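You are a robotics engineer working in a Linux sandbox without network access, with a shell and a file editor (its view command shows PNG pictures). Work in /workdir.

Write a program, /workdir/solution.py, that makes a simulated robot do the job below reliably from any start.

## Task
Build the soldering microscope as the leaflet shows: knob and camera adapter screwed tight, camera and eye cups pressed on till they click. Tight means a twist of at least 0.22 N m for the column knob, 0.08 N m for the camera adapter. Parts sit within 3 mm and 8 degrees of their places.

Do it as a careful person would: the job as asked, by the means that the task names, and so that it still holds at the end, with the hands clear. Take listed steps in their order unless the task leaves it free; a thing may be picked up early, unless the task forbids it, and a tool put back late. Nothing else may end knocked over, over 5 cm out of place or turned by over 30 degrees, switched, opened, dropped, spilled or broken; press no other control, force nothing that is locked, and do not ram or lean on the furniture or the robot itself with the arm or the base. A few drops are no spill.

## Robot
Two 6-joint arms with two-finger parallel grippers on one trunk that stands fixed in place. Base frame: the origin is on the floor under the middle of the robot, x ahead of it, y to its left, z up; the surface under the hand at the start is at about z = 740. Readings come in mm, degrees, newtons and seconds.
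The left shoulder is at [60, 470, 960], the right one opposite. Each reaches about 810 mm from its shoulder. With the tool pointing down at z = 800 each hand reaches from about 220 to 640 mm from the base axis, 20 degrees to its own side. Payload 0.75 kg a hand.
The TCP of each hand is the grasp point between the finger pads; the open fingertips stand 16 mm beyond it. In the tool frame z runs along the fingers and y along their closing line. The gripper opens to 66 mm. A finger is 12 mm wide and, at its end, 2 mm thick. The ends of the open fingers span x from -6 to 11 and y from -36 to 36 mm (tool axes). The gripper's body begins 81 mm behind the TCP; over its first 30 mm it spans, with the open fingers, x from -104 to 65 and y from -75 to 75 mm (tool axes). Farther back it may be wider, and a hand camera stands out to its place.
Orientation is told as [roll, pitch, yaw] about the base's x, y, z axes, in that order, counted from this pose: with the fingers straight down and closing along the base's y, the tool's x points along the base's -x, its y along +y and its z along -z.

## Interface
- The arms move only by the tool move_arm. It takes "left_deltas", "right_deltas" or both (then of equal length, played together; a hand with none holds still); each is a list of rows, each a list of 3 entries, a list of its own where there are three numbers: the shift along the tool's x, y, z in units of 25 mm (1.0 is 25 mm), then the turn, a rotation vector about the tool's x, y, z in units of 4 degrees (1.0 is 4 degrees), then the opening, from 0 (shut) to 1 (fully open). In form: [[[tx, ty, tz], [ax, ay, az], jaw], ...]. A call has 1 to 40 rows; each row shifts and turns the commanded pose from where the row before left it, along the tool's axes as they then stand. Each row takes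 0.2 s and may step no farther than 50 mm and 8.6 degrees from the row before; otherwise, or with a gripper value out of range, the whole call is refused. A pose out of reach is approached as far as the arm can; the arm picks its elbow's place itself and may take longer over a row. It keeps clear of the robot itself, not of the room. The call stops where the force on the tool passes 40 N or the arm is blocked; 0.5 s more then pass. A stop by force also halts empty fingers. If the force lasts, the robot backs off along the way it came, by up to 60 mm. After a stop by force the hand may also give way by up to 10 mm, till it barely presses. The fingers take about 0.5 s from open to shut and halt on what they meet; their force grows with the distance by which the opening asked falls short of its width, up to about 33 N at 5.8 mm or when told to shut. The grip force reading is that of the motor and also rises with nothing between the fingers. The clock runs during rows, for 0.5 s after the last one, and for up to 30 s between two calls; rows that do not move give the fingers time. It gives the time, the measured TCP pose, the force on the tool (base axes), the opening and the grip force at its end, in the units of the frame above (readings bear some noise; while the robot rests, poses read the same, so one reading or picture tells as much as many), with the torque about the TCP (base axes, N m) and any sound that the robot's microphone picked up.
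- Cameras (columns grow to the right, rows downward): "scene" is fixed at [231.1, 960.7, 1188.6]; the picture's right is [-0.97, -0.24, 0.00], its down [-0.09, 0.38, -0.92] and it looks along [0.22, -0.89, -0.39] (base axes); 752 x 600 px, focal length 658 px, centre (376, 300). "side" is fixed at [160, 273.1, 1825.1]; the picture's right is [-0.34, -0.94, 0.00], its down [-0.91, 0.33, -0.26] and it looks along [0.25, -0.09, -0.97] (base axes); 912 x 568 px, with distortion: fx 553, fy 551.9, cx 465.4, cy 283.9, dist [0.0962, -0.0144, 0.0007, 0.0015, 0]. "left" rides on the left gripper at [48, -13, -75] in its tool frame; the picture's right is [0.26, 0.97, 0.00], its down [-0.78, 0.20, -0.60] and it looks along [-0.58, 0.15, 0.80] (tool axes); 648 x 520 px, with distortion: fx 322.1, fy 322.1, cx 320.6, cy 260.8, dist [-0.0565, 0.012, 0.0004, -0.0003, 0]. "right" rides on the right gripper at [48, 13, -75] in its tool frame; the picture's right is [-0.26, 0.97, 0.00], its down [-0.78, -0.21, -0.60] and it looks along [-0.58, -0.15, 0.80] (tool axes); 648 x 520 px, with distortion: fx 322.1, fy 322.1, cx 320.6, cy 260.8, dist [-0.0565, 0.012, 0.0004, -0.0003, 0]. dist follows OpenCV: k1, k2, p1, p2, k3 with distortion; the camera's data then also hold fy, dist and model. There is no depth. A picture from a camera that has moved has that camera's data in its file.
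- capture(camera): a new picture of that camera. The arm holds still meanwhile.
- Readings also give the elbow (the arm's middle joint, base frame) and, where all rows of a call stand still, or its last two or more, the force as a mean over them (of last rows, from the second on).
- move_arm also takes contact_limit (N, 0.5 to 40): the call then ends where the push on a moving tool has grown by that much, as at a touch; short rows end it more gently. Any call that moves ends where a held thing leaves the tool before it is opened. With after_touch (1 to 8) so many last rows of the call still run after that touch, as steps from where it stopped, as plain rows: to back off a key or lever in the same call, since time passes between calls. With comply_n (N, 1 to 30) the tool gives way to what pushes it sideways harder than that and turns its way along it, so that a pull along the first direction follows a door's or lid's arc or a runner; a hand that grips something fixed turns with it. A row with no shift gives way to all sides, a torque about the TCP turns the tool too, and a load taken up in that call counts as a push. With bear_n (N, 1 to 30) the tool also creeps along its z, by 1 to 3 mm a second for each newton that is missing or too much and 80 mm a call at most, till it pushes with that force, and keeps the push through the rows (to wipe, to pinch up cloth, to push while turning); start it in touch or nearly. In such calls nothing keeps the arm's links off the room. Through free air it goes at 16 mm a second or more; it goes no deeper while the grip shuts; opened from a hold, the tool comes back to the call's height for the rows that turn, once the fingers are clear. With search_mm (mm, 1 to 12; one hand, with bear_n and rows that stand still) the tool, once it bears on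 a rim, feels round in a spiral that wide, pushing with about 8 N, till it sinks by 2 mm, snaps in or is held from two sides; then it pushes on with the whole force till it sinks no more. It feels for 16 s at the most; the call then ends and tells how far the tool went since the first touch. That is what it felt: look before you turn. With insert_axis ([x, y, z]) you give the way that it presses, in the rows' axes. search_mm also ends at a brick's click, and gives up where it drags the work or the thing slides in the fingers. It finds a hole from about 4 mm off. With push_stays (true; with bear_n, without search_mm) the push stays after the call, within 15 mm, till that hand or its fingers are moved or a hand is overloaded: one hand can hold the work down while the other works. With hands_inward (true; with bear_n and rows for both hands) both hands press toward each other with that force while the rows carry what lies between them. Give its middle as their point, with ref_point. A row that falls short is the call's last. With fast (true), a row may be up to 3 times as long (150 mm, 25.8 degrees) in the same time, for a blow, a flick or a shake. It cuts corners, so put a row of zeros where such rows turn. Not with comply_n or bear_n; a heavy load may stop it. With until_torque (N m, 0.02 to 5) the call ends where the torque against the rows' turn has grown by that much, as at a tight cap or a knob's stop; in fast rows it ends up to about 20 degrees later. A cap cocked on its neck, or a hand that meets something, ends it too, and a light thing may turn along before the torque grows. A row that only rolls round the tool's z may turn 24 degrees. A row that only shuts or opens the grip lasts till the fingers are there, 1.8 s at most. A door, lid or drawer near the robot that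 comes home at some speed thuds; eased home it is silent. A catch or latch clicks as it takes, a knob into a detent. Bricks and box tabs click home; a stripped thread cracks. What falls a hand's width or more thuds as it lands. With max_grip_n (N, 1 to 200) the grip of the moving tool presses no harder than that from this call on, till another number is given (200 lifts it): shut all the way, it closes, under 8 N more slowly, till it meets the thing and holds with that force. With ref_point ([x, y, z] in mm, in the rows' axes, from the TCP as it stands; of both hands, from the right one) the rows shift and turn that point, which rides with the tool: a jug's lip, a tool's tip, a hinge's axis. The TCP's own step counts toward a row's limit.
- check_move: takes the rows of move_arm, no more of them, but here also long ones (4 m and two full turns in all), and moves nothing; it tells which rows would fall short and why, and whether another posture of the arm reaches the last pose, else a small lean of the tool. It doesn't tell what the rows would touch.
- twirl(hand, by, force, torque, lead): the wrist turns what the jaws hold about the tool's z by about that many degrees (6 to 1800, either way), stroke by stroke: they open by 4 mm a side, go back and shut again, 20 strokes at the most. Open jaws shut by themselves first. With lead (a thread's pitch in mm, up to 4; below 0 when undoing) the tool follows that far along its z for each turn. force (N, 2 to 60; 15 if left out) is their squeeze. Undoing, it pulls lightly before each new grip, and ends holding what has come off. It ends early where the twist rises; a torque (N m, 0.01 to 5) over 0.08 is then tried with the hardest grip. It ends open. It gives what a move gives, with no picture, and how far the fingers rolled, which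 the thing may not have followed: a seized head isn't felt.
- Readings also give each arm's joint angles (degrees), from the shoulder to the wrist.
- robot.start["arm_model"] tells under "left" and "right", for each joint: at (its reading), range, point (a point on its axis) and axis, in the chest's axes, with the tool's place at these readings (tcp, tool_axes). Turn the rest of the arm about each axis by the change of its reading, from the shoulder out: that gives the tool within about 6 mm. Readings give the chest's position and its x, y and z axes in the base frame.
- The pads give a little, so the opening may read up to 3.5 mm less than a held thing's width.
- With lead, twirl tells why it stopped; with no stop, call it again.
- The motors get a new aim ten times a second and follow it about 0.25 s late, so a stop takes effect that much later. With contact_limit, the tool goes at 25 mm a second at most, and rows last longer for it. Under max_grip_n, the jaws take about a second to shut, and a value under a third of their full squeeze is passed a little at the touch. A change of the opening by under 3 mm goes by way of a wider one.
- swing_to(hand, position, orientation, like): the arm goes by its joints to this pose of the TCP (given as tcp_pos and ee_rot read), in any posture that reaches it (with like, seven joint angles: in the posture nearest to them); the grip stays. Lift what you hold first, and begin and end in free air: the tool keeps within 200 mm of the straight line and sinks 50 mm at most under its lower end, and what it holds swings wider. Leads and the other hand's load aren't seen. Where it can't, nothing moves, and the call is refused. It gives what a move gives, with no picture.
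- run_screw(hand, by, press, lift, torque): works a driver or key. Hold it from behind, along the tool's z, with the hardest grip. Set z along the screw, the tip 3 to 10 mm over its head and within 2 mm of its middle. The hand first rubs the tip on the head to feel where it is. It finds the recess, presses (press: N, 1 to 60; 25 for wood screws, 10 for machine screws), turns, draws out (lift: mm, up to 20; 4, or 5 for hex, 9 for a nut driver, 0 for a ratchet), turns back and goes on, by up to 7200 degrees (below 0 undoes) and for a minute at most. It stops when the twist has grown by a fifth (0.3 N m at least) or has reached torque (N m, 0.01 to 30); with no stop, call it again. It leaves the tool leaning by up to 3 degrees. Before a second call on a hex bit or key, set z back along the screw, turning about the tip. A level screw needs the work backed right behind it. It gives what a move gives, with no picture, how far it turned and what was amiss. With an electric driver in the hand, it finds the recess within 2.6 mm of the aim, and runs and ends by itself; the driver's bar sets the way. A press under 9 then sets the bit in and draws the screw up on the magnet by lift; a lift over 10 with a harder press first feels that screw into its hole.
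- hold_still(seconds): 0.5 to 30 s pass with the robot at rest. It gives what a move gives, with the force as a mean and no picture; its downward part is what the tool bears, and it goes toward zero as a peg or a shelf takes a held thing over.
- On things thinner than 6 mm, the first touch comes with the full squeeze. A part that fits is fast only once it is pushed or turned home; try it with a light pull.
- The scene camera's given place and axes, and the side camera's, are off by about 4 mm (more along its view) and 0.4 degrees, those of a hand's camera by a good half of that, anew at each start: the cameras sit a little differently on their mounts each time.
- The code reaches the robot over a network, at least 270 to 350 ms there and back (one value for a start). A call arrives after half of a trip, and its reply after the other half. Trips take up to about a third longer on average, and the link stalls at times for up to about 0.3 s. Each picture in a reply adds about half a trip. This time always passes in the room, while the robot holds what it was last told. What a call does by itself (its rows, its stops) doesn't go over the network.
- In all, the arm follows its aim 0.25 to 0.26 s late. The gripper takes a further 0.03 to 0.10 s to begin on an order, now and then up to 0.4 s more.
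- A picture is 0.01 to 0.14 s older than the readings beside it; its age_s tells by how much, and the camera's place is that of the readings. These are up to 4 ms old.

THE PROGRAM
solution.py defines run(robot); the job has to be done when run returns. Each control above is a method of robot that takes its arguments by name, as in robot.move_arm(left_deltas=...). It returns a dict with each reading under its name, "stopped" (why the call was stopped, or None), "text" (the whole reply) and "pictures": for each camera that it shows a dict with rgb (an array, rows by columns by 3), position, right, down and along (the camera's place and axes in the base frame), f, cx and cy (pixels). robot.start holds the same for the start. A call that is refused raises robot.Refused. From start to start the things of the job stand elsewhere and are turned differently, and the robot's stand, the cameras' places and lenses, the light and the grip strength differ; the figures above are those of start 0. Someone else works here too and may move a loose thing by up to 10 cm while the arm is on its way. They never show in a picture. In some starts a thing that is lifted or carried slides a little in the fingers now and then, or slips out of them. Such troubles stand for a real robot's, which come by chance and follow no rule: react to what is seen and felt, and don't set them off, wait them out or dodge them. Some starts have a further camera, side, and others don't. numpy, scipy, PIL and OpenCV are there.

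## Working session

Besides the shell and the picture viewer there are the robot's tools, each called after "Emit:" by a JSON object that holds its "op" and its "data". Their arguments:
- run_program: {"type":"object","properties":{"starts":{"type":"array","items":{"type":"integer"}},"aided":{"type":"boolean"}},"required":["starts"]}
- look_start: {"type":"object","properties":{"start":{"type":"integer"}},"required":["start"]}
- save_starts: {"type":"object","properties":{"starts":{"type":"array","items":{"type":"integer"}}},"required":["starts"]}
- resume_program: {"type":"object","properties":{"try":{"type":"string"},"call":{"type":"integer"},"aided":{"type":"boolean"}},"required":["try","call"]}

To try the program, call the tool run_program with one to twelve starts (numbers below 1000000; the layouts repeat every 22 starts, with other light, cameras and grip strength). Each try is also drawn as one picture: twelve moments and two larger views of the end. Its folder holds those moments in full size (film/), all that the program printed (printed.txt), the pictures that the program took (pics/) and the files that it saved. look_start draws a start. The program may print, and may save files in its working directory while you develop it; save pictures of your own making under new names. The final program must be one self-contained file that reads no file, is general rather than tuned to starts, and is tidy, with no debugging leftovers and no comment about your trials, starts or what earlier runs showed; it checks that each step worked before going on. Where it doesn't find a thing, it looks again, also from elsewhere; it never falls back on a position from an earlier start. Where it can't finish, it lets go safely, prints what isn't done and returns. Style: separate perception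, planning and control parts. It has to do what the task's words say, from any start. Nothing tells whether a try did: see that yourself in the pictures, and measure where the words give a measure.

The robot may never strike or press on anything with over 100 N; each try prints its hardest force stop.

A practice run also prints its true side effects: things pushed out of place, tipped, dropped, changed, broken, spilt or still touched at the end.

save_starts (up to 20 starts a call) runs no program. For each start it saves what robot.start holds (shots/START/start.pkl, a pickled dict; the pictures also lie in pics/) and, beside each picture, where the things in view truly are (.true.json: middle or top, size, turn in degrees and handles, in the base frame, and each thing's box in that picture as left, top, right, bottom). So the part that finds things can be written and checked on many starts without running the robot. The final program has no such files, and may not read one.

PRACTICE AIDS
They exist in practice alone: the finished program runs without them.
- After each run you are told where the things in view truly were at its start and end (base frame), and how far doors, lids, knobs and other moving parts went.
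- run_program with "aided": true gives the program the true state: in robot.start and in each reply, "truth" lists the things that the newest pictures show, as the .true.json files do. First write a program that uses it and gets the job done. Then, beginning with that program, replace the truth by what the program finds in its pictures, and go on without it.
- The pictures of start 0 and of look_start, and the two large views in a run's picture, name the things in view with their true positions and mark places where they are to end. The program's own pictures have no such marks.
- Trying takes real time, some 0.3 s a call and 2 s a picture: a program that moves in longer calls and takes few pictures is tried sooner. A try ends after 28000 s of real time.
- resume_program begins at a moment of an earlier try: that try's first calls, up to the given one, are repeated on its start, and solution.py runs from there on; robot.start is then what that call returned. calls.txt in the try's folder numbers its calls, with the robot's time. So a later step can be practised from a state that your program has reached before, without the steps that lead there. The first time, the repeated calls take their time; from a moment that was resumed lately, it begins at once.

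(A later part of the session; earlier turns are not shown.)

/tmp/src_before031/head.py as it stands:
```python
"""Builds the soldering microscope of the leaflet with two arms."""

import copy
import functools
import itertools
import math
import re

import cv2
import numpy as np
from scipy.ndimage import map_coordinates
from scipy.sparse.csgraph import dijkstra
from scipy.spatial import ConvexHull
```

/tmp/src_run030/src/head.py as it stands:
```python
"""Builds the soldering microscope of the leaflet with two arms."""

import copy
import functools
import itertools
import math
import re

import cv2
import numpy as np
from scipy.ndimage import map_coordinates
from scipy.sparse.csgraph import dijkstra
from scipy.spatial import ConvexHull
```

```bash
cd /workdir; cat src/f_grasps.py
```

```text
# ======================================================================================
# Planning: where the parts belong, how to grip them, and which hand takes them there
# ======================================================================================


KNOB_DRAG = 1.2  # Degrees by which tightening the knob turns the parts on the column back.


class Step:
    """One step of the leaflet: a kind of part and its seat, in the frame of the part that bears it or of the stand.

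    The part meets its mate `travel` above the seat; the fingers may let go `drop` above it. A part with a thread
    of some `pitch` is tight at some `twist` (N m).
    """

    def __init__(self, kind, seat, travel, on=None, drop=0.0, pitch=0.0, twist=0.0, clicks=False):
        self.kind, self.seat, self.travel, self.on = kind, seat, travel, on
        self.drop, self.pitch, self.twist, self.clicks = drop, pitch, twist, clicks
        self.mouth, self.locks, self.thing = kind.mouth, clicks or pitch > 0, None

    def bearer(self, world):
        return world.stand if self.on is None else self.on.thing

    def goal(self, world):
        return (world.stand.pose if self.on is None else self.on.frame(world)) @ self.seat

    def swing(self, world):
        """The turn about its mouth that would set the seated part straight."""
        return yaw_of(inverse(self.thing.pose) @ self.goal(world))

    def way_out(self, world, thing, spare):
        """The shift that takes a part off this mate, or else just up, with some room to spare."""
        seat = self.goal(world) @ pose(self.mouth)
        mouth = apply(inverse(seat), apply(thing.pose, self.mouth if thing.pose[2, 2] > 0 else 2 * thing.kind.middle))
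        if norm(mouth[:2]) < 6 and -5 < mouth[2] < self.travel + 5:
            return seat[:3, 2] * (self.travel - mouth[2] + spare)
        return 2 * spare * UP

    def frame(self, world):
        """Pose of the seated part; a round one is given the turn of its seat."""
        goal, actual = self.goal(world), self.thing.pose
        if not self.kind.is_round:
            return actual
        return pose(actual[:3, 3], swing(goal[:3, 2], actual[:3, 2]) @ goal[:3, :3])


def leaflet_steps():
    def on_column(z):
        return pose((COLUMN_X, 0, z))

    sides, ahead = (-1, 1), turned_about(pose(), RING_LIGHT.mouth, rot_z(KNOB_DRAG))
    light = Step(RING_LIGHT, ahead @ pose((0, 0, 119.4)), 92.8)
    holder = Step(FOCUS_ARM, ahead @ pose((0, 0, 165.4)), 46.8)
    zoom = Step(ZOOM, pose((0, 0, -14.2)), 31.6, holder)
    head = Step(HEAD, pose((0, 0, 69.8)), 8.2, zoom)
    adapter = Step(ADAPTER, pose((12, 0, 31.6)), 5.2, head, pitch=1.0, twist=0.08)
    eyepieces = [Step(EYEPIECE, pose((-16.7, 33 * side, 31.6), rot_y(-30)) @ pose((0, 0, 7.8)), 21.3, head) for side in sides]
    return [Step(PLATE, pose((0, 0, 22.7)), 4.5, drop=2.5),
            *(Step(CLIP, pose((42, 34 * side, BASE_TOP)), 8) for side in sides),
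            *(Step(LAMP, pose((0, 69 * side, BASE_TOP), rot_z(-90 * side)), 14) for side in sides),
            light, Step(LENS, pose((0, 0, 5.5)), 10, light), Step(SLEEVE, on_column(143.4), 68.8), holder,
            Step(WASHER, on_column(209.4), 2.8, drop=3.0), Step(KNOB, on_column(213.4), 5.3, pitch=1.25, twist=0.22),
            zoom, head, adapter, Step(CAMERA, pose((0, 0, 32.1)), 5.8, adapter, clicks=True), *eyepieces,
            *(Step(CUP, pose((0, 0, 43.8)), 5.4, eyepiece, clicks=True) for eyepiece in eyepieces)]


ALL_ROUND = range(0, 360, 15)
PAD = np.array([(x, 0, z) for x in np.arange(-8.5, 13) for z in np.arange(-3.5, 17)
                if -1.6 - 0.35 * (16.5 - z) < x < 8.4 + 0.2 * (17.5 - z)])
FINGERTIP = FINGER_SKIN[FINGER_SKIN[:, 2] > -2]
FINGER_SHANK = FINGER_SKIN[FINGER_SKIN[:, 2] <= -2]


def patch(width, span, tips, frame=None, turns=(0,), cost=0.0, from_below=False, slack=14.0):
    """Grips across a surface that spans a range of heights along the z of a frame: (tool pose, width, opening, contact, cost).

    The fingers lean by any angle and reach down to one of the heights `tips`. They have the surface amid their
    pads or, at some cost, near their ends.
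    """
    frames = [pose() if frame is None else frame]
    frames += [frames[0] @ pose(UP * sum(span), rot_x(180))] * from_below
    grips = []
    for lean, roll, tip in itertools.product(range(0, 91, 10), (0, 180), tips):
        axes = rot_y(-lean) @ TOOL_DOWN @ rot_z(roll)
        lowest = min(axes[2] @ TIP_FRONT, axes[2] @ TIP_BACK)
        heights, before = PAD @ axes[2] - lowest + tip, -99.0
        for start, shallow in ((-4, 0.0), (10, 0.8), (14, 2.0)):
            touching = PAD[(heights > span[0]) & (heights < span[1]) & (PAD[:, 2] > start)]
            if len(touching) > 8 and touching.mean(0) @ axes[0] > before + 2:
                before = touching.mean(0) @ axes[0]
                tool = pose((-before, 0, tip - lowest), axes)
                grips += [(base @ pose(rotation=rot_z(turn)) @ tool, width, min(width + slack, FULL_OPENING), touching.mean(0),
                           cost + shallow + 6 / math.sqrt(len(touching)))
                          for base, turn in itertools.product(frames, turns)]
    return grips


def patches(kind):
    along, across = (0, 180), (90, 270)
    if kind is HEAD:
        grips = [patch(58, (9, 32), (11, 17), pose((0, y, 0)), across) for y in (-36, -18, 0, 18, 36)]
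        grips += [patch(29.6, (6, 29), (10, 15), pose((-16.7, y, 31.6), rot_y(-30)), ALL_ROUND, 2.0) for y in (-33, 33)]
    elif kind is RING_LIGHT:
        grips = [patch(27.4, (1, 11.7), (2.5,), pose((x, 0, 0)), along) for x in (61, 70)]
        grips += [patch(39.6, (0, 24), (13,), pose(kind.mouth), ALL_ROUND, 0.5)]
        grips += [patch(18.1, (1, 15.4), (5, 9), pose(rot_z(turn) @ (0, 33, 0), rot_z(turn)), along, 3.0, slack=10.0)
                  for turn in (0, -20, -40, 180, 200, 220)]
    elif kind is FOCUS_ARM:
        grips = patch(37.4, (8, 23), (14.5,), pose((63.2, 0, 21.6), rot_y(-47)), along, slack=8.0)
        grips = [[grip for grip in grips if grip[0][0, 2] > -0.1]]
    elif kind is LAMP:
        grips = [patch(25.6, (0, 15.5), (3,), None, ALL_ROUND, from_below=True),
                 patch(17.6, (16, 40), (18,), None, ALL_ROUND, 0.3, from_below=True)]
    elif kind is CLIP:
        grips = [patch(15.8, (9.7, 15.5), (8, 10.5), None, ALL_ROUND, from_below=True),
                 patch(15.8, (9.7, 15.5), (2, 5), None, (75, 90, 105, 255, 270, 285), 1.0, from_below=True, slack=9.0)]
    else:
        grips = [patch(*{PLATE: (56, (0, 9), (2.5, 3.5), None, across),
                         LENS: (55.6, (10.3, 19), (8, 12)),
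                         SLEEVE: (35.6, (0, 22), (3, 8, 13)),
                         WASHER: (37.4, (-0.5, 4.5), (1,)),
                         KNOB: (39.6, (10, 22), (7, 11, 14)),
                         ZOOM: (57.8, (32.2, 69.6), (36, 45, 54)),
                         ADAPTER: (31.3, (0, 31.5), (7, 14, 20)),
                         CAMERA: (44, (8.5, 32), (8, 14, 19)),
                         EYEPIECE: (29.7, (22, 43.8), (21, 26, 30)),
                         CUP: (34, (0, 13), (1.5, 3, 7))}[kind], from_below=not kind.reversible)]
    return sum(grips, [])


def room_of(field, tools, opening, backs=()):
    """How much of the wanted clearance the hand has in each of some poses, and drawn back: little at its tips, more behind."""
    body, shanks, room = np.r_[BODY_SKIN, WRIST_SKIN], both_fingers(FINGER_SHANK, opening), np.full(len(tools), 1.0)
    stages = [(field.coarse, body[::9]), (field.fine, both_fingers(FINGERTIP, opening)), (field.coarse, shanks), (field.coarse, body)]
    for measure, points in stages + [(field.coarse, np.r_[shanks, BODY_SKIN][::2] - back * UP) for back in backs]:
        alive = room > LEAST_ROOM
        room[alive] = np.minimum(room[alive], least(measure, tools[alive], points, np.minimum(5.2 - 0.16 * points[:, 2], 18)))
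    return room


LEAST_ROOM, GRIP_TWIST = 0.25, 37.0


class Grips:
    """Tool poses in a part's frame, each with the fingers' opening, the width and the place on the pads that they meet, and a cost.

    The part's weight twists a grip about its closing line by the share of `levers` that is upright.
    """

    def __init__(self, poses, openings, widths=0.0, contacts=0.0, costs=0.0, levers=0.0):
        self.poses = poses
        self.openings, self.widths, self.costs = (np.broadcast_to(values, len(poses)) for values in (openings, widths, costs))
        self.contacts, self.levers = (np.broadcast_to(values, (len(poses), 3)) for values in (contacts, levers))

    def __len__(self):
        return len(self.poses)

    def levers_of(self, point):
        """For each grip, what gives the torque about its closing line of a force at a point of the part."""
        middles = np.einsum("nij,nj->ni", self.poses[:, :3, :3], self.contacts) + self.poses[:, :3, 3]
        return np.cross(self.poses[:, :3, 1], point - middles)


@functools.cache
def grips_of(kind):
    """The ways to hold a kind of part in which the hand gets round it."""
    poses, widths, openings, contacts, costs = (np.array(column) for column in zip(*patches(kind)))
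    field = Field(kind.skin.min(0) - 24, kind.skin.max(0) + 24, 2.0).plus(kind.solid)
    keep = least(field.coarse, poses, BODY_SKIN) > 8
    for width, opening in np.unique(np.c_[widths, openings], axis=0):
        for back, gap in ((0, width + 5), *((back, opening) for back in (0, 10, 20, 32, 45))):
            chosen = keep & (widths == width) & (openings == opening)
            keep[chosen] = least(field.fine, poses[chosen], both_fingers(FINGER_SKIN, gap) - back * UP) > (2.5 if gap > width + 12 else 0.5)
    grips = Grips(poses[keep], openings[keep], widths[keep], contacts[keep], costs[keep])
    grips.levers = grips.levers_of(kind.centre)
    return grips


@functools.cache
def tip_grips():
    """Finely graded ways to hold a lamp by its foot, with the fingers' ends just past its middle."""
    angles = itertools.product((4, 8, 12), np.arange(0, 360, 2.5), range(60, 121, 5), (0, 180))
    poses = np.array([pose(z * UP, rot_z(turn) @ rot_y(-lean) @ TOOL_DOWN @ rot_z(roll)) for z, turn, lean, roll in angles])
    return Grips(poses @ pose((-3.4, 0, -13)), 32.0, 25.6, (3.4, 0, 13))


# Places on the parts that can swing on their seats, and the ways to push there to turn them anticlockwise.
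POKES = {RING_LIGHT: [((0, 42, 8), (0, -1, 0))], FOCUS_ARM: [((0, 36.9, 9), (0, -1, 0))],
         HEAD: [((29, 36, 20), (-1, 0, 0)), ((-29, -36, 15), (1, 0, 0))]}


def pokes_at(point, way):
    """Poses of shut fingers whose foremost corner, along a way, is at a point."""
    axes = np.array([rot_z(turn) @ rot_y(-lean) @ TOOL_DOWN @ rot_z(roll)
                     for turn, lean, roll in itertools.product(range(0, 360, 20), range(20, 91, 10), range(0, 360, 45))])
    ends = both_fingers(np.array([TIP_FRONT, TIP_BACK]) + (0, 1.4, 0), 0) @ axes.transpose(0, 2, 1)
    poses = np.array([pose(point - end[(end @ way).argmax()], turn) for end, turn in zip(ends, axes)])
    return Grips(poses, 0.0, costs=3 * (1 - axes[:, :, 2] @ way))


def likenesses(kind, where):
    """The turns, in a part's own frame, after which it looks the same; a round one's first has its y level."""
    start = math.degrees(math.atan2(where[2, 1], where[2, 0])) if kind.is_round else 0.0
    turns = [pose(rotation=rot_z(start + turn)) for turn in np.arange(0, 360, kind.period or 15)]
    flips = [pose(), pose(2 * kind.middle * UP, rot_x(180))][:1 + kind.reversible]
    return np.array([turn @ flip for flip in flips for turn in turns])


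class Site:
    """A pose of a part, with the cost of each grip of each hand there, and the likeness with which it is least.

    The fingers may let go short of it by `leeway`.
    """

    def __init__(self, kind, where, cost=0.0, leeway=0 * UP):
        self.pose, self.cost, self.leeway, self.likenesses = where, cost, leeway, likenesses(kind, where)
        self.costs, self.choice = None, None


class Move:
    """One carry: a hand takes a part, with the tool at `grip` in its frame, lifts it and brings it to the pose `goal`."""

    def __init__(self, thing, grips, source, site, choice, lift, is_final):
        taken, left = source.likenesses[source.choice[choice]], site.likenesses[site.choice[choice]]
        self.thing, self.hand, index, self.lift, self.is_final = thing, HANDS[choice[0]], choice[1], lift, is_final
        self.grip, self.goal, self.axes = taken @ grips.poses[index], site.pose @ left @ inverse(taken), grips.poses[index, :3, :3]
        self.width, self.opening, self.contact = grips.widths[index], grips.openings[index], grips.contacts[index]


class Bench:
    """The free ground round the stand, on a grid in the mat's frame."""

    CELL = 8.0

    def __init__(self, world, without):
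        self.mat = world.mat.pose
        x, y = np.meshgrid(np.arange(BENCH_X[0] + 6, 200, self.CELL), np.arange(-BENCH_Y + 25, BENCH_Y - 25, self.CELL), indexing="ij")
        self.spots = np.stack([x, y, ground_height(x, y)], -1)
        places = apply(self.mat, self.spots + 5 * UP)
        others = [t.solid for t in world.things() if t not in (*without, world.mat)] + world.clutter
        self.room = Solid.union(others).distance(places.reshape(-1, 3), 50.0).reshape(x.shape).astype(np.float32)
        self.room[(self.spots[..., 2] >= BASE_TOP) | (cv2.morphologyEx(self.spots[..., 2], cv2.MORPH_GRADIENT, np.ones((3, 3))) > 0)] = 0
        left, right = (np.linalg.norm((places - shoulder(hand))[..., :2], axis=-1) for hand in HANDS)
        self.zones = np.maximum(left, right) / 50, np.abs(left - 470) / 120, np.abs(right - 470) / 120
        self.middle = places.reshape(-1, 3)[self.zones[0].argmin()] + (70, 0, 0)

    def places(self, kind, axes, counts):
        """Poses of a part, turned by `axes`, on level ground: so many within reach of both hands, of the left and of the right."""
        skin = (kind.skin - kind.middle) @ axes.T
        half = math.ceil(kind.radius / self.CELL)
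        footprint = np.zeros((2 * half + 1,) * 2, np.uint8)
        cv2.fillConvexPoly(footprint, cv2.convexHull(np.rint(skin[:, 1::-1] / self.CELL + half).astype(np.int32)), 1)
        room = cv2.erode(self.room, footprint, borderValue=0)
        for zone, count in zip(self.zones, counts):
            costs = np.where(room > 9, zone - room / 22, np.inf)
            for _ in range(count):
                if np.isfinite(costs.min()):
                    spot = self.spots.reshape(-1, 3)[costs.argmin()]
                    costs[np.linalg.norm(self.spots - spot, axis=-1) < 45] = np.inf
                    yield self.mat @ pose(spot - skin[:, 2].min() * UP - axes @ kind.middle, axes)


class Planner:
    """Finds the carries that take a part to its seat, if need be by way of free places on the bench."""

    REGRASP, GOOD_ENOUGH, TOLERABLE = 3.0, 4.0, 11.0
    LIFTS = (0 * UP, 50 * UP)

    def __init__(self, world, calibrations, thing, ignored=(), further=()):
        self.world, self.calibrations, self.thing, self.kind = world, calibrations, thing, thing.kind
        self.grips, self.without = grips_of(thing.kind), [thing, *ignored]
        self.field, self.brush = world.field(self.without, further), 0 * UP

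    def bench(self):
        return Bench(self.world, self.without)

    @property
    def other_rests(self):
        """Besides upright, the rests that are most like how the part lies, and on a side rather than upside down."""
        rests = [] if self.kind.reversible else self.kind.rests[1:]
        return sorted(rests, key=lambda rest: norm(rest[2] - self.thing.pose[2, :3]) + 3 * abs(rest[2, 2]))[:2]

    def rate(self, site, rises=LIFTS, wanted=True, strokes=False):
        """Rates the grips at a site; the part also has to be in reach when shifted by each of `rises`."""
        grips, frames = self.grips, site.pose @ site.likenesses
        weight = self.kind.weight * (not self.thing.seated)
        twists = np.abs(frames[:, 2, :3] @ grips.levers.T) * weight / GRIP_TWIST
        wanted = wanted & (twists.min(0) < 1)
        tools, twists = frames[:, None] @ grips.poses[wanted], twists[:, wanted]
        openings = np.broadcast_to(grips.openings[wanted], twists.shape)
        costs = np.full((len(HANDS),) + twists.shape, np.inf)
        for index, hand in enumerate(HANDS):
            wrists = tools[..., :3, 3] - WRIST_TO_TCP * tools[..., :3, 2]
            chosen = (twists < 1) & (wrists[..., 2] > TABLE_Z + 70) & (np.linalg.norm(wrists - shoulder(hand), axis=-1) < 625)
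            if chosen.any():
                poses = np.array([tools[chosen] + pose(rise) - pose() for rise in rises] + [tools[chosen] @ pose(-40 * UP)])
                postures = self.calibrations[hand].rough_joints(poses)
                twisted = (np.ptp(np.nan_to_num(postures), axis=0).max(-1) > 50) | (strokes & (np.abs(postures[0, :, 5]) > 140))
                strain = np.fmax(gravity_loads(hand, postures[0])[:, 0] - 0.88, 0) / 0.04
                costs[index, chosen] = np.where(twisted, np.inf, awkwardness(postures).max(0) + 2 * twists[chosen] ** 2 + weight * strain ** 2)
        for opening in np.unique(grips.openings):
            chosen = np.isfinite(costs).any(0) & (openings == opening)
            room = room_of(self.field, tools[chosen] + pose(site.leeway + self.brush) - pose(), opening, (28, 56))
            costs[:, chosen] += np.where(room > LEAST_ROOM, 5 * (1 - room) ** 2, np.inf)
        if strokes:
            ahead = np.maximum.accumulate([np.roll(costs, k, 1) for k in range(8)])
            costs = np.min([ahead[k] + 14 / k - 2 for k in range(2, 8)], 0)
        site.costs, site.choice = np.full((len(HANDS), len(grips)), np.inf), np.zeros((len(HANDS), len(grips)), int)
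        site.costs[:, wanted], site.choice[:, wanted] = costs.min(1) + grips.costs[wanted] / 2, costs.argmin(1)
        return site

    def source(self, lift):
        """The site where the part is; grips like those that have failed cost more."""
        source = self.rate(Site(self.kind, self.thing.pose), (0 * UP, lift))
        for failed in self.thing.shunned:
            alike = (self.grips.poses[:, :3, :3] * failed.axes).sum((1, 2)) - 3
            source.costs[HANDS.index(failed.hand)] += 2.5 * np.exp(6 * alike)
        return source

    def stops(self, rests, wanted=True, leeway=0.0):
        """Rated sites where the part can be set down."""
        sites = []
        for rest in rests:
            alike = self.kind.is_round and abs(rest[2, 2]) > 0.99
            for yaw in range(0, 1 if alike else int(self.kind.period or 360), 30):
                sites += [self.rate(Site(self.kind, place, self.REGRASP + 2 * (rest[2, 2] < 0.99), leeway * UP), wanted=wanted)
                          for place in self.bench.places(self.kind, rot_z(yaw) @ rest, (7, 3, 3) if alike else (3, 1, 1))]
        return sites

    def best_carry(self, source, options, lift, target=None):
        """The least cost and its carry, given sites with the cost of each grip from there on; no carry if it is infinite."""
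        cost, site, costs = min((((source.costs + costs).min(), site, costs) for site, costs in options),
                                key=lambda option: option[0], default=(np.inf, None, None))
        if np.isinf(cost):
            return cost, None
        choice = np.unravel_index((source.costs + costs).argmin(), source.costs.shape)
        return cost, Move(self.thing, self.grips, source, site, choice, lift, site is target)

    def plan(self, step):
        """The cost of the best way to the seat of a step, and its first carry."""
        seat, lift = step.goal(self.world), step.way_out(self.world, self.thing, 25.0)
        source, target = self.source(lift), Site(self.kind, seat, leeway=step.drop * seat[:3, 2])
        self.rate(target, (0 * UP, (step.travel + 25) * seat[:3, 2]), strokes=step.pitch > 0)
        target.costs += (self.grips.levers_of(step.mouth)[:, 2] / 35) ** 2
        usable = np.isfinite(np.minimum(source.costs, target.costs)).any(0)
        options, onward, upright = [(target, target.costs)], target.costs, self.kind.rests[:1]
        for rests, wanted, rounds, enough in ((upright, usable, 1, self.GOOD_ENOUGH), (upright + self.other_rests, True, 3, self.TOLERABLE)):
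            if (source.costs + onward).min() > enough and np.isfinite(source.costs.min() + target.costs.min()):
                stops = self.stops(rests, wanted)
                for _ in range(rounds):
                    options += [(site, site.costs + site.cost + (site.costs + onward).min()) for site in stops]
                    onward = np.min([costs for _, costs in options], 0)
        return self.best_carry(source, options, lift, target)

    def fetch(self):
        """A carry that gets a lamp out of a tight place by the fingers' tips, which may brush the bench; None if there is none."""
        if self.kind is not LAMP:
            return None
        self.grips, self.brush = tip_grips(), 2 * UP
        return self.set_aside(self.thing.middle[None])

    def make_way(self, step, carry):
        """The move that `carry` gets from a planner or, where that needs more room, one that takes a loose part out of its way."""
        points = np.array([self.thing.middle, self.bench.middle, step.goal(self.world)[:3, 3]])
        others = [t for t in self.world.loose() if t is not self.thing]
        others.sort(key=lambda t: t.solid.distance(points, 999).min())
        for count in range(min(len(others), 8) + 1):
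            move = carry(Planner(self.world, self.calibrations, self.thing, others[:count]))
            if move is not None:
                moves = (Planner(self.world, self.calibrations, t).set_aside(points) for t in others[count - 1::-1])
                return next(filter(None, moves), None) if count else move
        return None

    def set_aside(self, points):
        """A carry to a place well away from some points, best on the side of the hand that is nearer the stand."""
        source = self.source(self.LIFTS[1])
        far = np.array([[norm(self.world.stand.middle - shoulder(hand)) / 100] for hand in HANDS])
        stops = self.stops(self.kind.rests[:1] + self.other_rests[:1], np.isfinite(source.costs).any(0))
        options = [(site, site.costs + site.cost + far) for site in stops if np.linalg.norm(points - site.pose[:3, 3], axis=1).min() > 150]
        return self.best_carry(source, options, self.LIFTS[1])[1]

    def put_away(self, hand, place, opening):
        """A pose on the bench at which a hand can leave the part, which it holds at a place in its tool frame."""
        self.grips = Grips(inverse(place)[None], opening)
        hand, as_held = HANDS.index(hand), self.thing.pose[:3, :3]
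        for rests, leeway in ((self.kind.rests[:1] + self.other_rests, 5.0), (self.kind.rests[:1] + [as_held], 18.0)):
            site = min(self.stops(rests, leeway=leeway), key=lambda site: site.cost + site.costs[hand, 0], default=None)
            if site is not None and np.isfinite(site.costs[hand, 0]):
                return shifted(site.pose @ site.likenesses[site.choice[hand, 0]], (leeway - 5.0) * UP)
        raise Setback(f"there is no room to put the {self.kind.name} down")

    def in_place(self, hands, strokes=False):
        """The best grip, by one of some hands, of the part where it is seated; None if there is none."""
        site = self.rate(Site(self.kind, self.thing.pose), (0 * UP,), strokes=strokes)
        return self.best_carry(site, [(site, [[0 if hand in hands else np.inf] for hand in HANDS])], 0 * UP)[1]

    def poke(self, turn):
        """The best pose of shut fingers to turn the seated part one way, with the way back as its lift; None if there is none."""
        self.field, options = self.field.plus(self.thing.solid), []
        for point, way in np.array(POKES[self.kind]) * [1, np.sign(turn), 1]:
            self.grips, away = pokes_at(point, way), -self.thing.pose[:3, :3] @ way
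            site = self.rate(Site(self.kind, self.thing.pose, leeway=4 * away), (0 * UP, 35 * away))
            options.append(self.best_carry(site, [(site, 0.0)], away))
        return min(options, key=lambda option: option[0])[1]
```

```bash
cd /workdir; cat src/g_control.py; cat dev/c.py dev/sim.py dev/g1.py dev/state.py
```

```text
# ======================================================================================
# Control: moving soft arms with friction to where they should be
# ======================================================================================

STILL = ([0.0, 0.0, 0.0], [0.0, 0.0, 0.0])
PLAY, PLAY_UNDER_LOAD = np.array([0.28, 0.22, 0.46, 0.16, 0.13, 0.33]), np.array([0, 0.72, 0, 0, 0, 0])
SAG = np.array([1.7, 0.7, 0.55, 0.32])
STIFFNESS = np.array([1.2, 3.0, 3.3, 0.5, 0.45, 0.17])


def eased(length):
    """Shares of a way of `length` full rows at which rows end, with a gentle start and stop."""
    steps = np.array([0.4, 0.8] + [1.0] * max(math.ceil(length - 2.4), 0) + [0.7, 0.35, 0.15])
    return np.cumsum(steps) / steps.sum()


class Arm:
    """One arm with its gripper and camera.

    A joint stays put while its command lies within its play of it, and trails the command by that much while
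    it moves. `slack` is the command less the reading, apart from the arm's sag; each move is led by the play.
    """

    def __init__(self, robot, hand):
        self.robot, self.hand = robot, hand
        self.calibration = Calibration(hand)
        self.slack, self.jaw = np.zeros(6), 1.0
        self.hold, self.partner, self.sounds = None, None, []
        self.read(robot.start)

    def settle_on(self, T):
        """Refines the coarse joint readings so that they give the finer reading of the tool's pose."""
        for _ in range(3):
            now, points, axes = chain(self.hand, self.q)
            change = np.c_[np.radians(np.cross(axes, now[:3, 3] - points)), 3 * axes]
            gap = twist_between(now, T) * [1, 1, 1, 3, 3, 3]
            self.q = self.q + np.linalg.solve(change @ change.T + 0.02 * np.eye(6), change @ gap)

    def read(self, reply):
        roll, pitch, yaw = reply[f"{self.hand}_ee_rot"]
        self.q = np.delete(np.array(reply[f"{self.hand}_joint angles"], float), 2)
        self.settle_on(pose(reply[f"{self.hand}_tcp_pos"], rot_z(yaw) @ rot_y(pitch) @ rot_x(roll) @ TOOL_DOWN))
        self.opening = float(reply[f"{self.hand}_opening"])
        self.force = np.array(reply[f"{self.hand}_wrist_force"], float)
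        self.torque = np.array(reply[f"{self.hand}_wrist_torque"], float)
        self.stopped = reply.get("stopped")
        self.sounds += re.findall("snap|click|pop", " ".join(re.findall("heard.*", reply.get("text", "").lower())))
        if self.hold is not None:
            self.held.pose = self.tool @ self.hold.place

    @property
    def held(self):
        return self.hold and self.hold.thing

    @property
    def tool(self):
        return self.calibration.tool(self.q)

    @property
    def solid(self):
        return arm_solid(self.hand, self.q, self.tool, self.opening)

    def picture(self):
        """A new view from the hand's camera, whose pose is still the motors' reading."""
        return View(self.robot.capture(camera=self.hand)["pictures"][self.hand])

    def play(self, q):
        """The joints' play in one posture or many; at the shoulder it grows with the load."""
        return PLAY + PLAY_UNDER_LOAD * np.abs(gravity_loads(self.hand, q)[..., :1])

    def aim(self, command):
        """The tool pose to ask for, so that the sagging joints get a command."""
        return forward(self.hand, command - np.r_[0, SAG * gravity_loads(self.hand, command), 0])

    def send(self, commands, rest=2, wait=0, **options):
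        """Plays commanded joint postures as rows, with some rows at rest before and after."""
        rows, command = [STILL] * wait, self.q + self.slack
        before = self.aim(command)
        for command in commands:
            after = self.aim(command)
            step = inverse(before) @ after
            turn = vec_of(step[:3, :3]).round(4)
            count = max(1, math.ceil(norm(step[:3, 3]) / 48), math.ceil(norm(turn) / 8.3))
            rows += [((rot_vec(-turn * k / count) @ step[:3, 3] / (25 * count)).tolist(), (turn / (4 * count)).tolist())
                     for k in range(count)]
            before = after
        rows = [[*row, self.jaw] for row in rows + [STILL] * rest]
        for first in range(0, len(rows), 40):
            reply, resting = self.robot.move_arm(**{f"{self.hand}_deltas": rows[first:first + 40]}, **options), self.partner.q
            self.read(reply)
            self.partner.read(reply)
            self.partner.slack = self.partner.slack + resting - self.partner.q
            if self.stopped:
                break
        self.slack = np.zeros(6) if self.stopped else command - self.q
        if self.held is not None and "left the tool" in (self.stopped or ""):
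            raise Slip(f"the {self.held.kind.name} slipped from the fingers")

    def lead(self, postures):
        """For each posture in turn, the slack with which each joint gets there; a joint at rest is eased."""
        slacks, before, slack = [], self.q, self.slack
        for q, play in zip(postures, self.play(postures)):
            moving = np.abs(q - before) > 0.004
            slack = np.where(moving, np.sign(q - before) * play, np.clip(slack, -0.6 * play, 0.6 * play))
            slacks.append(slack)
            before = np.where(moving, q, before)
        return np.array(slacks)

    def follow(self, postures, **options):
        """Moves through joint postures in free air."""
        start, slacks = self.q, self.lead(postures)
        self.send(postures + slacks, **options)
        if not self.stopped:
            play = self.play(postures[-1])
            way = np.sign(slacks[-1]) * (np.abs(slacks[-1]) > 0.9 * play)
            arrived = (way != 0) & (((self.q - start) * way > 0.04) | (np.abs(postures[-1] - start) > 4))
            self.slack = np.where(arrived, way * play, np.clip(self.slack, -play, play))

    def travel(self, postures, gaps):
        """Moves along a route, the slower the less room there is."""
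        tools = forward(self.hand, postures)
        steps = np.array([twist_between(a, b) for a, b in zip(tools, tools[1:])])
        rows = np.max([np.linalg.norm(steps[:, :3], axis=1) / 36, np.linalg.norm(steps[:, 3:], axis=1) / 7,
                       np.abs(np.diff(postures, axis=0)).max(1) / 8], 0)
        pace = np.clip(gaps[1:] / TRAVEL_GAP, 0.4, 1.0 if self.hold is None else 0.75)
        length = np.r_[0, np.cumsum(rows / pace + 1e-9)]
        places = eased(length[-1]) * length[-1]
        self.follow(np.array([np.interp(places, length, column) for column in postures.T]).T)

    def postures_along(self, poses):
        """Joint readings for true tool poses that lead on from where the tool is."""
        here = self.calibration.joints(self.tool)
        postures = [self.calibration.joints(T) for T in poses]
        if here is None or any(q is None for q in postures):
            raise Setback(f"the {self.hand} arm cannot reach that far")
        return np.array(postures) + (self.q - here if np.abs(self.q - here).max() < 1 else 0)

    def line(self, goal, step):
        """Tool poses on the straight way to a goal, at most `step` mm apart."""
        start = self.tool
        twist = twist_between(start, goal)
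        length = max(norm(twist[:3]), 4 * norm(twist[3:])) / step
        shares = eased(length) if length > 2 else np.array([0.45, 0.85, 1.0])
        return [nudged(start, twist * share) for share in shares]

    def glide(self, goal, step=14.0, **options):
        """Moves the tool straight to a pose through free air."""
        self.follow(self.postures_along(self.line(goal, step)), **options)

    def push(self, postures, force, **options):
        """Follows postures while in touch, with the joints wound up to exert a force at the TCP."""
        T, points, axes = chain(self.hand, self.q)
        windup = np.cross(axes, T[:3, 3] - points) @ force / 1000 / STIFFNESS
        shares = np.minimum(np.arange(1, len(postures) + 1) / min(len(postures), 3), 1)
        self.send(postures + self.lead(postures) + np.outer(shares, windup), **options)

    def press(self, goal, force=(0, 0, 0), step=3.0, **options):
        """Moves the tool straight toward a pose while in touch."""
        self.push(self.postures_along(self.line(goal, step)), force, **options)

    def learn(self, goal, gain, free=None):
        """Corrects the slack by how far the arm has missed a goal, or only the line through it along `free`."""
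        miss = twist_between(self.tool, goal)
        if free is not None:
            miss = np.r_[miss[:3] - free * (miss[:3] @ free), 0, 0, 0]
        here, there = self.postures_along([self.tool, nudged(self.tool, miss)])
        self.slack = self.slack - gain * (there - here)

    def relax(self):
        """Lets the command come back to where the arm is, so that it presses on nothing."""
        if np.abs(self.slack / self.play(self.q)).max() > 0.3:
            self.send([self.q + self.slack * share for share in (0.5, 0.15, 0.0)])

    def set_jaw(self, opening, rest=3, **options):
        self.jaw = float(np.clip(opening / FULL_OPENING, 0, 1))
        self.send([], rest=rest, **options)


class RunUp:
    """A repeatable way to bring an arm to poses along an axis.

    Each joint comes from the same side every time, and from far enough to take up its play.
    """

    PROFILE = np.array([(1, 1), (1, 1), (1, 1), (0.85, 0.55), (0.68, 0.15), (0.5, 0), (0.32, 0), (0.16, 0), (0.05, 0), (0, 0)])

    def __init__(self, arm, goal, axis, rise=15.0):
        low, high = arm.postures_along([goal, shifted(goal, rise * axis)])
        T, points, axes = chain(arm.hand, low)
        play, self.arm, self.way = arm.play(low), arm, high - low
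        side = np.sign(self.way + 0.5 * play * np.clip(np.cross(axes, T[:3, 3] - points) @ axis / 100, -1, 1))
        travel = np.maximum(side * self.way, 0)
        self.lead = side * play
        self.offsets = side * (self.PROFILE @ [travel, np.maximum(play - travel, 0)]) - self.lead
        self.offsets[:2] += 2 * self.lead

    def to(self, goal, **options):
        arm = self.arm
        end = arm.postures_along([goal])[0]
        back = float(np.clip((end + self.way - arm.q) @ self.way / (self.way @ self.way), 0, 1))
        lift = [arm.q + self.lead * lead + self.way * back * share for lead, share in ((0.6, 0.25), (1, 0.65))]
        arm.send(np.r_[lift, end + self.offsets], **options)

import os; os.environ['OMP_NUM_THREADS']='1'; os.environ['OPENBLAS_NUM_THREADS']='1'
import sys; sys.path.insert(0,'/workdir/dev')
import load as L; L.load(); globals().update({k:v for k,v in L._ns.items() if not k.startswith('_')})
from rec import *
from mont import mont
cv2.setNumThreads(1)
np.set_printoptions(precision=2,suppress=True,linewidth=200)
def TT(r,h):
    a,b,c=r[h+'_ee_rot']; return pose(r[h+'_tcp_pos'],rot_z(c)@rot_y(b)@rot_x(a)@TOOL_DOWN)
def fmt(a,w=6,p=2): return ''.join(f'{x:{w}.{p}f}' for x in a)
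import json
def truth(s):
    seen={}
    for f in sorted(glob.glob(f'/workdir/shots/{s%22}/pics/*.true.json')):
        for t in json.load(open(f))['things']: seen[(t['name'],tuple(t['centre']))]=t
    return list(seen.values())
def kind_of(n): return [k for k in KIT if k.name in n and not(k is CAMERA)][0]
import state
def vs_truth(th):
    r=Rec.current; tr=r and r.truth
    tr=tr and (tr['things'] if isinstance(tr,dict) else tr)
    c=[np.array(t['centre']) for t in tr or [] if th is not None and th.pose is not None and th.kind.name in t['name'] and th.kind is not CAMERA]
    return 'T(%s)'%fmt(min((th.middle-x for x in c),key=norm),3,0) if c else ''
class FIT: last=None; count=0
def yaws(arm=None):
    r=Rec.current
    if r is None: return ''
    if arm is not None:
        FIT.count+=1
        if r.truth is None or not(FIT.count%4==0 or arm.stopped): return ''
        r.capture(camera=arm.hand)
    return ' '.join(f"{n[:4]}:{x['yaw']+90:.0f}/{x['tilt']}"+(f"z{x['centre'][2]:.0f}" if n in('knob','adapter') else '') for n in ('ring light','focus','head','knob','adapter') for x in r.truth or [] if n in x['name'] and x['centre'][2]>830)
def tell(m,what,*a): note(what,m.thing,*a,m.state[:3,3],f"h {m.height:.1f}",vec_of(m.state[:3,:3]),"F",m.arm.force,(m.arm.stopped or "")[:60],*m.arm.sounds[-2:])
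def note(*a):
    out=[]; th=None
    for x in a:
        if x is FIT: x=FIT.last
        if isinstance(x,Thing): th=x
        elif isinstance(x,Fit): out.append(vs_truth(th)+'['+' | '.join(('%d/%d '%tuple(x.tally([th],[v])) if th else '')+'bg %d/%d'%tuple(x.tally([t for t in x.things if t is not th],[v])) for v in x.views)+']')
        elif isinstance(x,np.ndarray): out.append('('+' '.join(f'{v:.1f}' for v in x.ravel())+')')
        elif isinstance(x,float): out.append(f'{x:.1f}')
        else: out.append(str(x))
    r=Rec.current
    open('notes.txt','a').write((f'{r.base+len(r.log)-1} ' if r else '')+' '.join(out)+'\n')
def checkpoint(ws,name,extra=None):
    ws.extra=extra; state.save(ws,name)
L._ns.update(note=note,checkpoint=checkpoint,FIT=FIT,yaws=yaws,tell=tell)
def overlay(w,view,things,name):
    im=view.image[...,::-1].copy()
    for t in things:
        if t.pose is not None and view.inside(view.project(apply(t.pose,t.kind.skin))).any():
            e=Edges(view,t.solid,w.solids([t]),6,300)
            for u in e.uv: cv2.circle(im,(int(u[0]*4),int(u[1]*4)),3,(0,255,255) if t.kind in(MAT,STAND) else (255,0,255),-1,cv2.LINE_AA,shift=2)
    os.makedirs('ov',exist_ok=True); cv2.imwrite(f'ov/{name}.jpg',im)
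def with_overlays():
    old=Workshop.interpret
    def new(self,shots,*a,**k):
        fit=FIT.last=old(self,shots,*a,**k)
        if len(fit.things)>2:
            for k,v in enumerate(fit.views[:len(shots)]): overlay(self.world,v,fit.things,self.robot.base+len(self.robot.log)-len(shots)+k)
        return fit
    Workshop.interpret=new
def resume(robot,run,name):
    base=dict(l.split() for l in open(f'/workdir/runs/{run}/states.txt'))[name]; open('base.txt','w').write(base+' '+run)
    return state.restore(f'/workdir/runs/{run}/state_{name}.pk',Rec(robot,int(base)))
# offline smoke test: a kinematic fake robot with a known world and no pictures
from c import *
import g1,traceback
class FakeRobot:
    class Refused(Exception): pass
    def __init__(s):
        s.q={h:PARKED.copy() for h in HANDS}; s.open={h:66. for h in HANDS}; s.start=s.reply(); s.log=[]; s.rows=0; s.calls=0
    def reply(s,**k):
        r=dict(text='',stopped=None,pictures={})
        for h in HANDS:
            T=forward(h,s.q[h]); R=T[:3,:3]@TOOL_DOWN.T
            r.update({h+'_tcp_pos':T[:3,3],h+'_ee_rot':np.degrees([math.atan2(R[2,1],R[2,2]),-math.asin(R[2,0]),math.atan2(R[1,0],R[0,0])]),h+'_joint angles':np.insert(s.q[h],2,0),h+'_opening':s.open[h],h+'_wrist_force':np.zeros(3),h+'_wrist_torque':np.zeros(3)})
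        return {**r,**k}
def install(b):
    r=b.shop.robot
    def send(a,commands,rest=2,wait=0,**o):
        r.calls+=1; r.rows+=len(commands)+rest+wait; stop=None; q=a.q
        if 'until_torque' in o:
            r.n=getattr(r,'n',0)+1
            if r.n%19>=16: stop='the torque grew'; commands=commands[:1]
        for c in commands:
            assert np.isfinite(c).all(); p=a.play(q); q=np.clip(q,c-p,c+p)
        r.q[a.hand]=q; m=b.handler.moves.get(a.hand); r.open[a.hand]=a.jaw*66 if a.jaw else m.width
        a.read(r.reply(stopped=stop,text='heard: snap'*(a.slack is not None))); a.slack=(commands[-1]-q) if len(commands) else a.slack
    Arm.send=send
    class F:
        views=[None]; things=[]
        def misses(s,*a): return False
        def support(s,*a): return 1.
        def tally(s,*a): return np.array([1,1])
    Workshop.look=lambda s,*a,**k:F(); Workshop.interpret=Workshop.look; Workshop.shot=lambda *a:None
    L._ns.update(note=lambda *a:print('  ',*[x for x in a if isinstance(x,(str,int,float,Exception))]) if '-v' in sys.argv and a[0] in('==','range','steady','SETBACK') or a[0]=='SETBACK' else None,tell=lambda *a:None)
for s in [int(a) for a in sys.argv[1:] if a.isdigit()]:
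    r=FakeRobot(); b=Builder(r); w,cal=g1.loadworld(s); b.world=b.shop.world=b.handler.world=w; b.ATTEMPTS=2; t0=time.time()
    for h in HANDS: b.arms[h].calibration=cal[h]
    install(b); print('==',s)
    for st in b.steps:
        try: b.do(st)
        except Setback as e:
            print('FAILED',e); b.free_hands(st); t=st.thing=next(t for t in w.parts if t.kind is st.kind and not t.seated); t.pose=st.goal(w); t.seat_on(st.bearer(w),t.pose)
    for k,a in((8,3),(12,-3),(5,-3)):
        t=b.steps[k].thing; t.move_to(turned_about(t.pose,apply(t.pose,t.kind.mouth),rot_z(a))); b.handler.straighten(b.steps[k]); t.move_to(b.steps[k].goal(w))
    b.set_straight(); b.leave(); print('moves',r.calls,'rows',r.rows,'cpu',round(time.time()-t0))
from c import *
import time,resource
def worlds():
    out={int(f.split('world')[-1][:-4]):f for f in glob.glob('/workdir/dev/world[0-9]*.pkl')}
    for f in sorted(glob.glob('/workdir/runs/*/state_stock.pk')): out[int(f.split('_start')[1].split('/')[0])%22]=f
    return out
def loadworld(s):
    f=worlds()[s]
    if f.endswith('.pk'):
        b=state.restore(f,None); return b.world,{h:a.calibration for h,a in b.arms.items()}
    poses,clutter,cal=pickle.load(open(f,'rb')); w=World(); w.clutter=clutter
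    for t,p in zip([w.mat,w.stand,w.leaflet]+w.parts,poses): t.pose=p
    w.map_fixtures()
    return w,cal
def lean(T): return angle_between(T[:3,2],-UP)
if __name__=='__main__':
  if '-g' in sys.argv:
    for k in dict.fromkeys(KIT):
        t0=time.time(); g=grips_of(k); print(k.name,len(patches(k)),len(g),round(time.time()-t0,1),end=' | ')
    print(len(FINGER_SKIN),len(BODY_SKIN))
  for s in [int(a) for a in sys.argv[1:] if a.isdigit()] or sorted(worlds())[('-odd' in sys.argv)::1+('-odd' in sys.argv or '-even' in sys.argv)]:
    w,cal=loadworld(s); print('==',s,w.stand.pose[:3,3].round(),[t.kind.name for t in w.parts if t.pose is None] or ''); T0=time.time(); total=0
    for st in leaflet_steps():
        t0=time.time(); out=''; ths=[t for t in w.parts if t.kind is st.kind and not t.seated]; th=ths[0]; P0=None
        for n in range(8):
            opts=[(*Planner(w,cal,t).plan(st),t) for t in ths if t.pose is not None]
            c,m,th=min(opts,key=lambda o:o[0],default=(99,None,th))
            if m is None:
                m=next(filter(None,(Planner(w,cal,t).make_way(st) for t in ths if t.pose is not None)),None)
                if m is not None: out+=f' CLEAR {m.thing.kind.name} {m.hand[0]} @{m.goal[0,3]:.0f},{m.goal[1,3]:.0f}'; m.thing.pose=m.goal; total+=1; continue
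            if m is None: out+=' NONE '+str([(t.middle.round(),t.pose[2,2].round(1)) for t in ths if t.pose is not None]); break
            a,b=th.pose@m.grip,m.goal@m.grip; total+=1
            out+=f' [{c:.1f} {m.hand[0]} {lean(a):.0f}>{lean(b):.0f} w{m.width:.0f}'+('' if m.is_final else f' @{b[0,3]:.0f},{b[1,3]:.0f} z{m.goal[2,2]:.1f}')+']'
            th.pose=m.goal
            if m.is_final: break
        th.pose=st.goal(w); th.seat_on(st.bearer(w),th.pose); st.thing=th
        if '-v' in sys.argv or n>1 or c>4.5: print(f'  {st.kind.name:15s}{time.time()-t0:4.1f}s',out)
    print('  carries',total,'time',round(time.time()-T0),'MB',resource.getrusage(0).ru_maxrss//1024)
# dev-only: checkpoints of the Workshop for resume_program
import pickle,load as L
import sys,types
def kinds(): return {v.name:v for v in L._ns.values() if isinstance(v,L._ns['Kind'])}
class P(pickle.Pickler):
    def persistent_id(s,o):
        if isinstance(o,L._ns['Kind']): return o.name
        if type(o).__name__ in('Rec','Replay'): return 'robot'
        if type(o).__name__=='Field': return 'field'
def save(ws,name):
    robot=ws.shop.robot; n=getattr(robot,'base',0)+len(robot.log)-1
    with open(f'state_{name}.pk','wb') as f: P(f).dump(ws)
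    open('states.txt','a').write(f'{name} {n}\n')
    import time; open('times.txt','a').write(f'{name} {n} wall {time.time()-robot.t0:.0f} calls {robot.t:.0f} cpu {time.process_time():.0f}\n')
def restore(path,robot):
    K=kinds()
    class U(pickle.Unpickler):
        def persistent_load(s,i): return robot if i=='robot' else None if i=='field' else K[i]
        def find_class(s,m,n): return getattr(robot,'Refused',KeyError) if n.endswith('Refused') else super().find_class(m,n)
    w=U(open(path,'rb')).load()
    for t in [w.world.mat,w.world.stand,w.world.leaflet]+w.world.parts:
        if 'bearer' not in t.__dict__: t.bearer,t.riders,t.shunned=None,[],[]
        t.__dict__.setdefault('is_caught',False)
        t.__dict__.setdefault('seat',None)
    for a in w.arms.values(): a.sounds=[]
    w.world.map_fixtures()
    for s,n in zip(w.steps,L._ns['leaflet_steps']()): s.__dict__.update({k:v for k,v in n.__dict__.items() if k not in('on','thing')})
    for s in w.steps:
        t=s.thing
        if t is not None and t.seated and t.seat is None:
            n=L._ns; g=s.goal(w.world)
            if g[:3,2]@t.pose[:3,2]<0: g=g@n['pose'](2*t.kind.middle*n['UP'],n['rot_x'](180))
            t.seat=n['inverse'](t.bearer.pose)@g@n['pose'](t.kind.mouth)
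    return w
```

```bash
cd /workdir; for d in runs/030_*; do [ -f $d/times.txt ] && echo $d $(tail -1 $d/times.txt); done; cat dev/load.py dev/rec.py dev/rp.py dev/fd.py; df -h /workdir | tail -1; free -m
```

```text
runs/030_start0 alldone 998 wall 5760 calls 5294 cpu 359
runs/030_start1 alldone 957 wall 5592 calls 5171 cpu 318
runs/030_start11 alldone 879 wall 4818 calls 4339 cpu 352
runs/030_start12 alldone 1065 wall 5745 calls 5263 cpu 375
runs/030_start13 alldone 933 wall 4854 calls 4422 cpu 333
runs/030_start16 16done 1127 wall 6992 calls 6511 cpu 381
runs/030_start2 alldone 952 wall 5655 calls 5184 cpu 350
runs/030_start20 alldone 965 wall 6033 calls 5643 cpu 307
runs/030_start21 12done 713 wall 3823 calls 3563 cpu 187
runs/030_start3 alldone 944 wall 5941 calls 5518 cpu 321
runs/030_start8 alldone 959 wall 5444 calls 4958 cpu 381
runs/030_start9 alldone 924 wall 5971 calls 5494 cpu 367
import glob,os,sys,json,pickle,time
_ns=globals()
def load(*names):
    fs=['/workdir/src/head.py']+[f for f in sorted(glob.glob('/workdir/src/?_*.py')) if not names or any(os.path.basename(f).startswith(n) for n in names)]
    for p in fs: exec(compile(open(p).read(),p,'exec'),_ns)
# dev-only: records calls, replays them offline
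import pickle,time,glob,json,cv2,numpy as np,os
class Rec:
    current=None
    def __init__(s,robot,base=0): Rec.current=s; s._last=('start',{}); s.t0=time.time(); s.base=base; s._r=robot; s.start=robot.start; s.Refused=robot.Refused; s.log=[('start',{},s._strip(robot.start),0)]; s.t=0; s.truth=None; s.t0=time.time()
    def _strip(s,r):
        o={k:v for k,v in r.items() if k!='pictures'}
        o['pictures']={c:{**p,'rgb':cv2.imencode('.png',np.asarray(p['rgb']),[cv2.IMWRITE_PNG_COMPRESSION,1])[1]} for c,p in (r.get('pictures') or {}).items()}
        with open('log.pk','ab') as f: pickle.dump((getattr(s,'_last',('start',{})),o),f)
        return None
    def __getattr__(s,n):
        f=getattr(s._r,n)
        def g(**k):
            t=time.time(); r=f(**k); s.t+=time.time()-t; s.truth=r.get('truth') if n=='capture' else s.truth; s._last=(n,k); s.log.append((n,time.time()-t,s._strip(r))); return r
        return g
def readlog(d,pics=True):
    out=[]
    with open(d+'/log.pk','rb') as f:
        while True:
            try: (n,k),r=pickle.load(f)
            except EOFError: return out
            out.append((n,k,r))
def unpack(r): return {**r,'pictures':{c:{**p,'rgb':cv2.imdecode(p['rgb'],1)} for c,p in r['pictures'].items()}}
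class End(BaseException): pass
class Replay:
    class Refused(Exception): pass
    def __init__(s,d,i=0): s.L=readlog(d); s.start=unpack(s.L[0][2]); s.i=i
    def __getattr__(s,n):
        def g(**k):
            j=s.i+1
            if n=='capture':
                while j<len(s.L) and s.L[j][0]!='capture': j+=1
            elif j<len(s.L) and s.L[j][0]=='capture': return unpack([l for l in s.L[:j] if l[0]!='capture'][-1][2])
            if j>=len(s.L): raise End()
            s.i=j; return unpack(s.L[j][2])
        return g
from c import *
# rp.py RUN state step last : replays a step offline against the recorded replies
run,name,step,last=sys.argv[1],sys.argv[2],int(sys.argv[3]),int(sys.argv[4])
d='/workdir/runs/'+run; base=int(dict(l.split() for l in open(d+'/states.txt'))[name])
os.makedirs('/tmp/rp',exist_ok=True); os.chdir('/tmp/rp'); open('notes.txt','w').close(); open('log.pk','w').close()
rp=Replay(d,base); rp.L=rp.L[:last+1]
r=Rec(rp,base); b=state.restore(d+f'/state_{name}.pk',r); with_overlays()
old=Workshop.interpret
def new(s,*a,**k):
    f=old(s,*a,**k)
    note('   ',rp.i,*[f"{t.kind.name[:5]} {fmt(apply(inverse(t.bearer.pose),t.pose[:3,3])[:2] if t.bearer.kind is STAND else t.pose[:2,3]-t.bearer.pose[:2,3],5,1)} y{yaw_of(t.pose):.1f} {f.tally([t])}" for t in f.things if t.seated and t.kind in(ZOOM,FOCUS_ARM,HEAD)])
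    return f
Workshop.interpret=new
try: b.do(b.steps[step])
except End: pass
print(open('notes.txt').read())
from c import *
# fd.py RUN [kind] : reruns the finder on the survey of a run, and lists the rival guesses
run=sys.argv[1]; d='/workdir/runs/'+run; s=int(run.split('start')[1])
os.makedirs('/tmp/fd',exist_ok=True); os.chdir('/tmp/fd')
b=Builder(Replay(d)); L._ns['note']=lambda *a:None
old=Finder.fit
def fit(s,g):
    old(s,g)
    if len(sys.argv)>2 and sys.argv[2] in g.kind.name: print('   ',g.kind.name,apply(g.fitted,g.kind.middle).round(),g.fitted[:3,2],f'score {g.score:.0f} share {g.share:.2f} support {g.support:.2f} worth {g.worth:.0f}')
Finder.fit=fit
t0=time.time(); b.shop.take_stock(); T=truth(s)
for t in b.world.parts:
    if t.pose is None: print('MISSING',t.kind.name); continue
    c=[x for x in T if t.kind.name in x['name']]
    if c and t.kind is not CAMERA:
        x=min(c,key=lambda x:norm(x['centre']-t.middle)); tilt=angle_between(t.pose[:3,2],UP)
        if t.kind.reversible: tilt=min(tilt,180-tilt); x['tilt']=min(x['tilt'],180-x['tilt'])
        if norm(x['centre']-t.middle)>7 or abs(tilt-x['tilt'])>12: print('OFF',t.kind.name,t.middle-x['centre'],round(tilt),x['tilt'])
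print(run,'cpu',round(time.time()-t0))
/dev/vda        252G  6.5G   75G   8% /
               total        used        free      shared  buff/cache   available
Mem:            3984         305        3721          13         164        3679
Swap:              0           0           0
```

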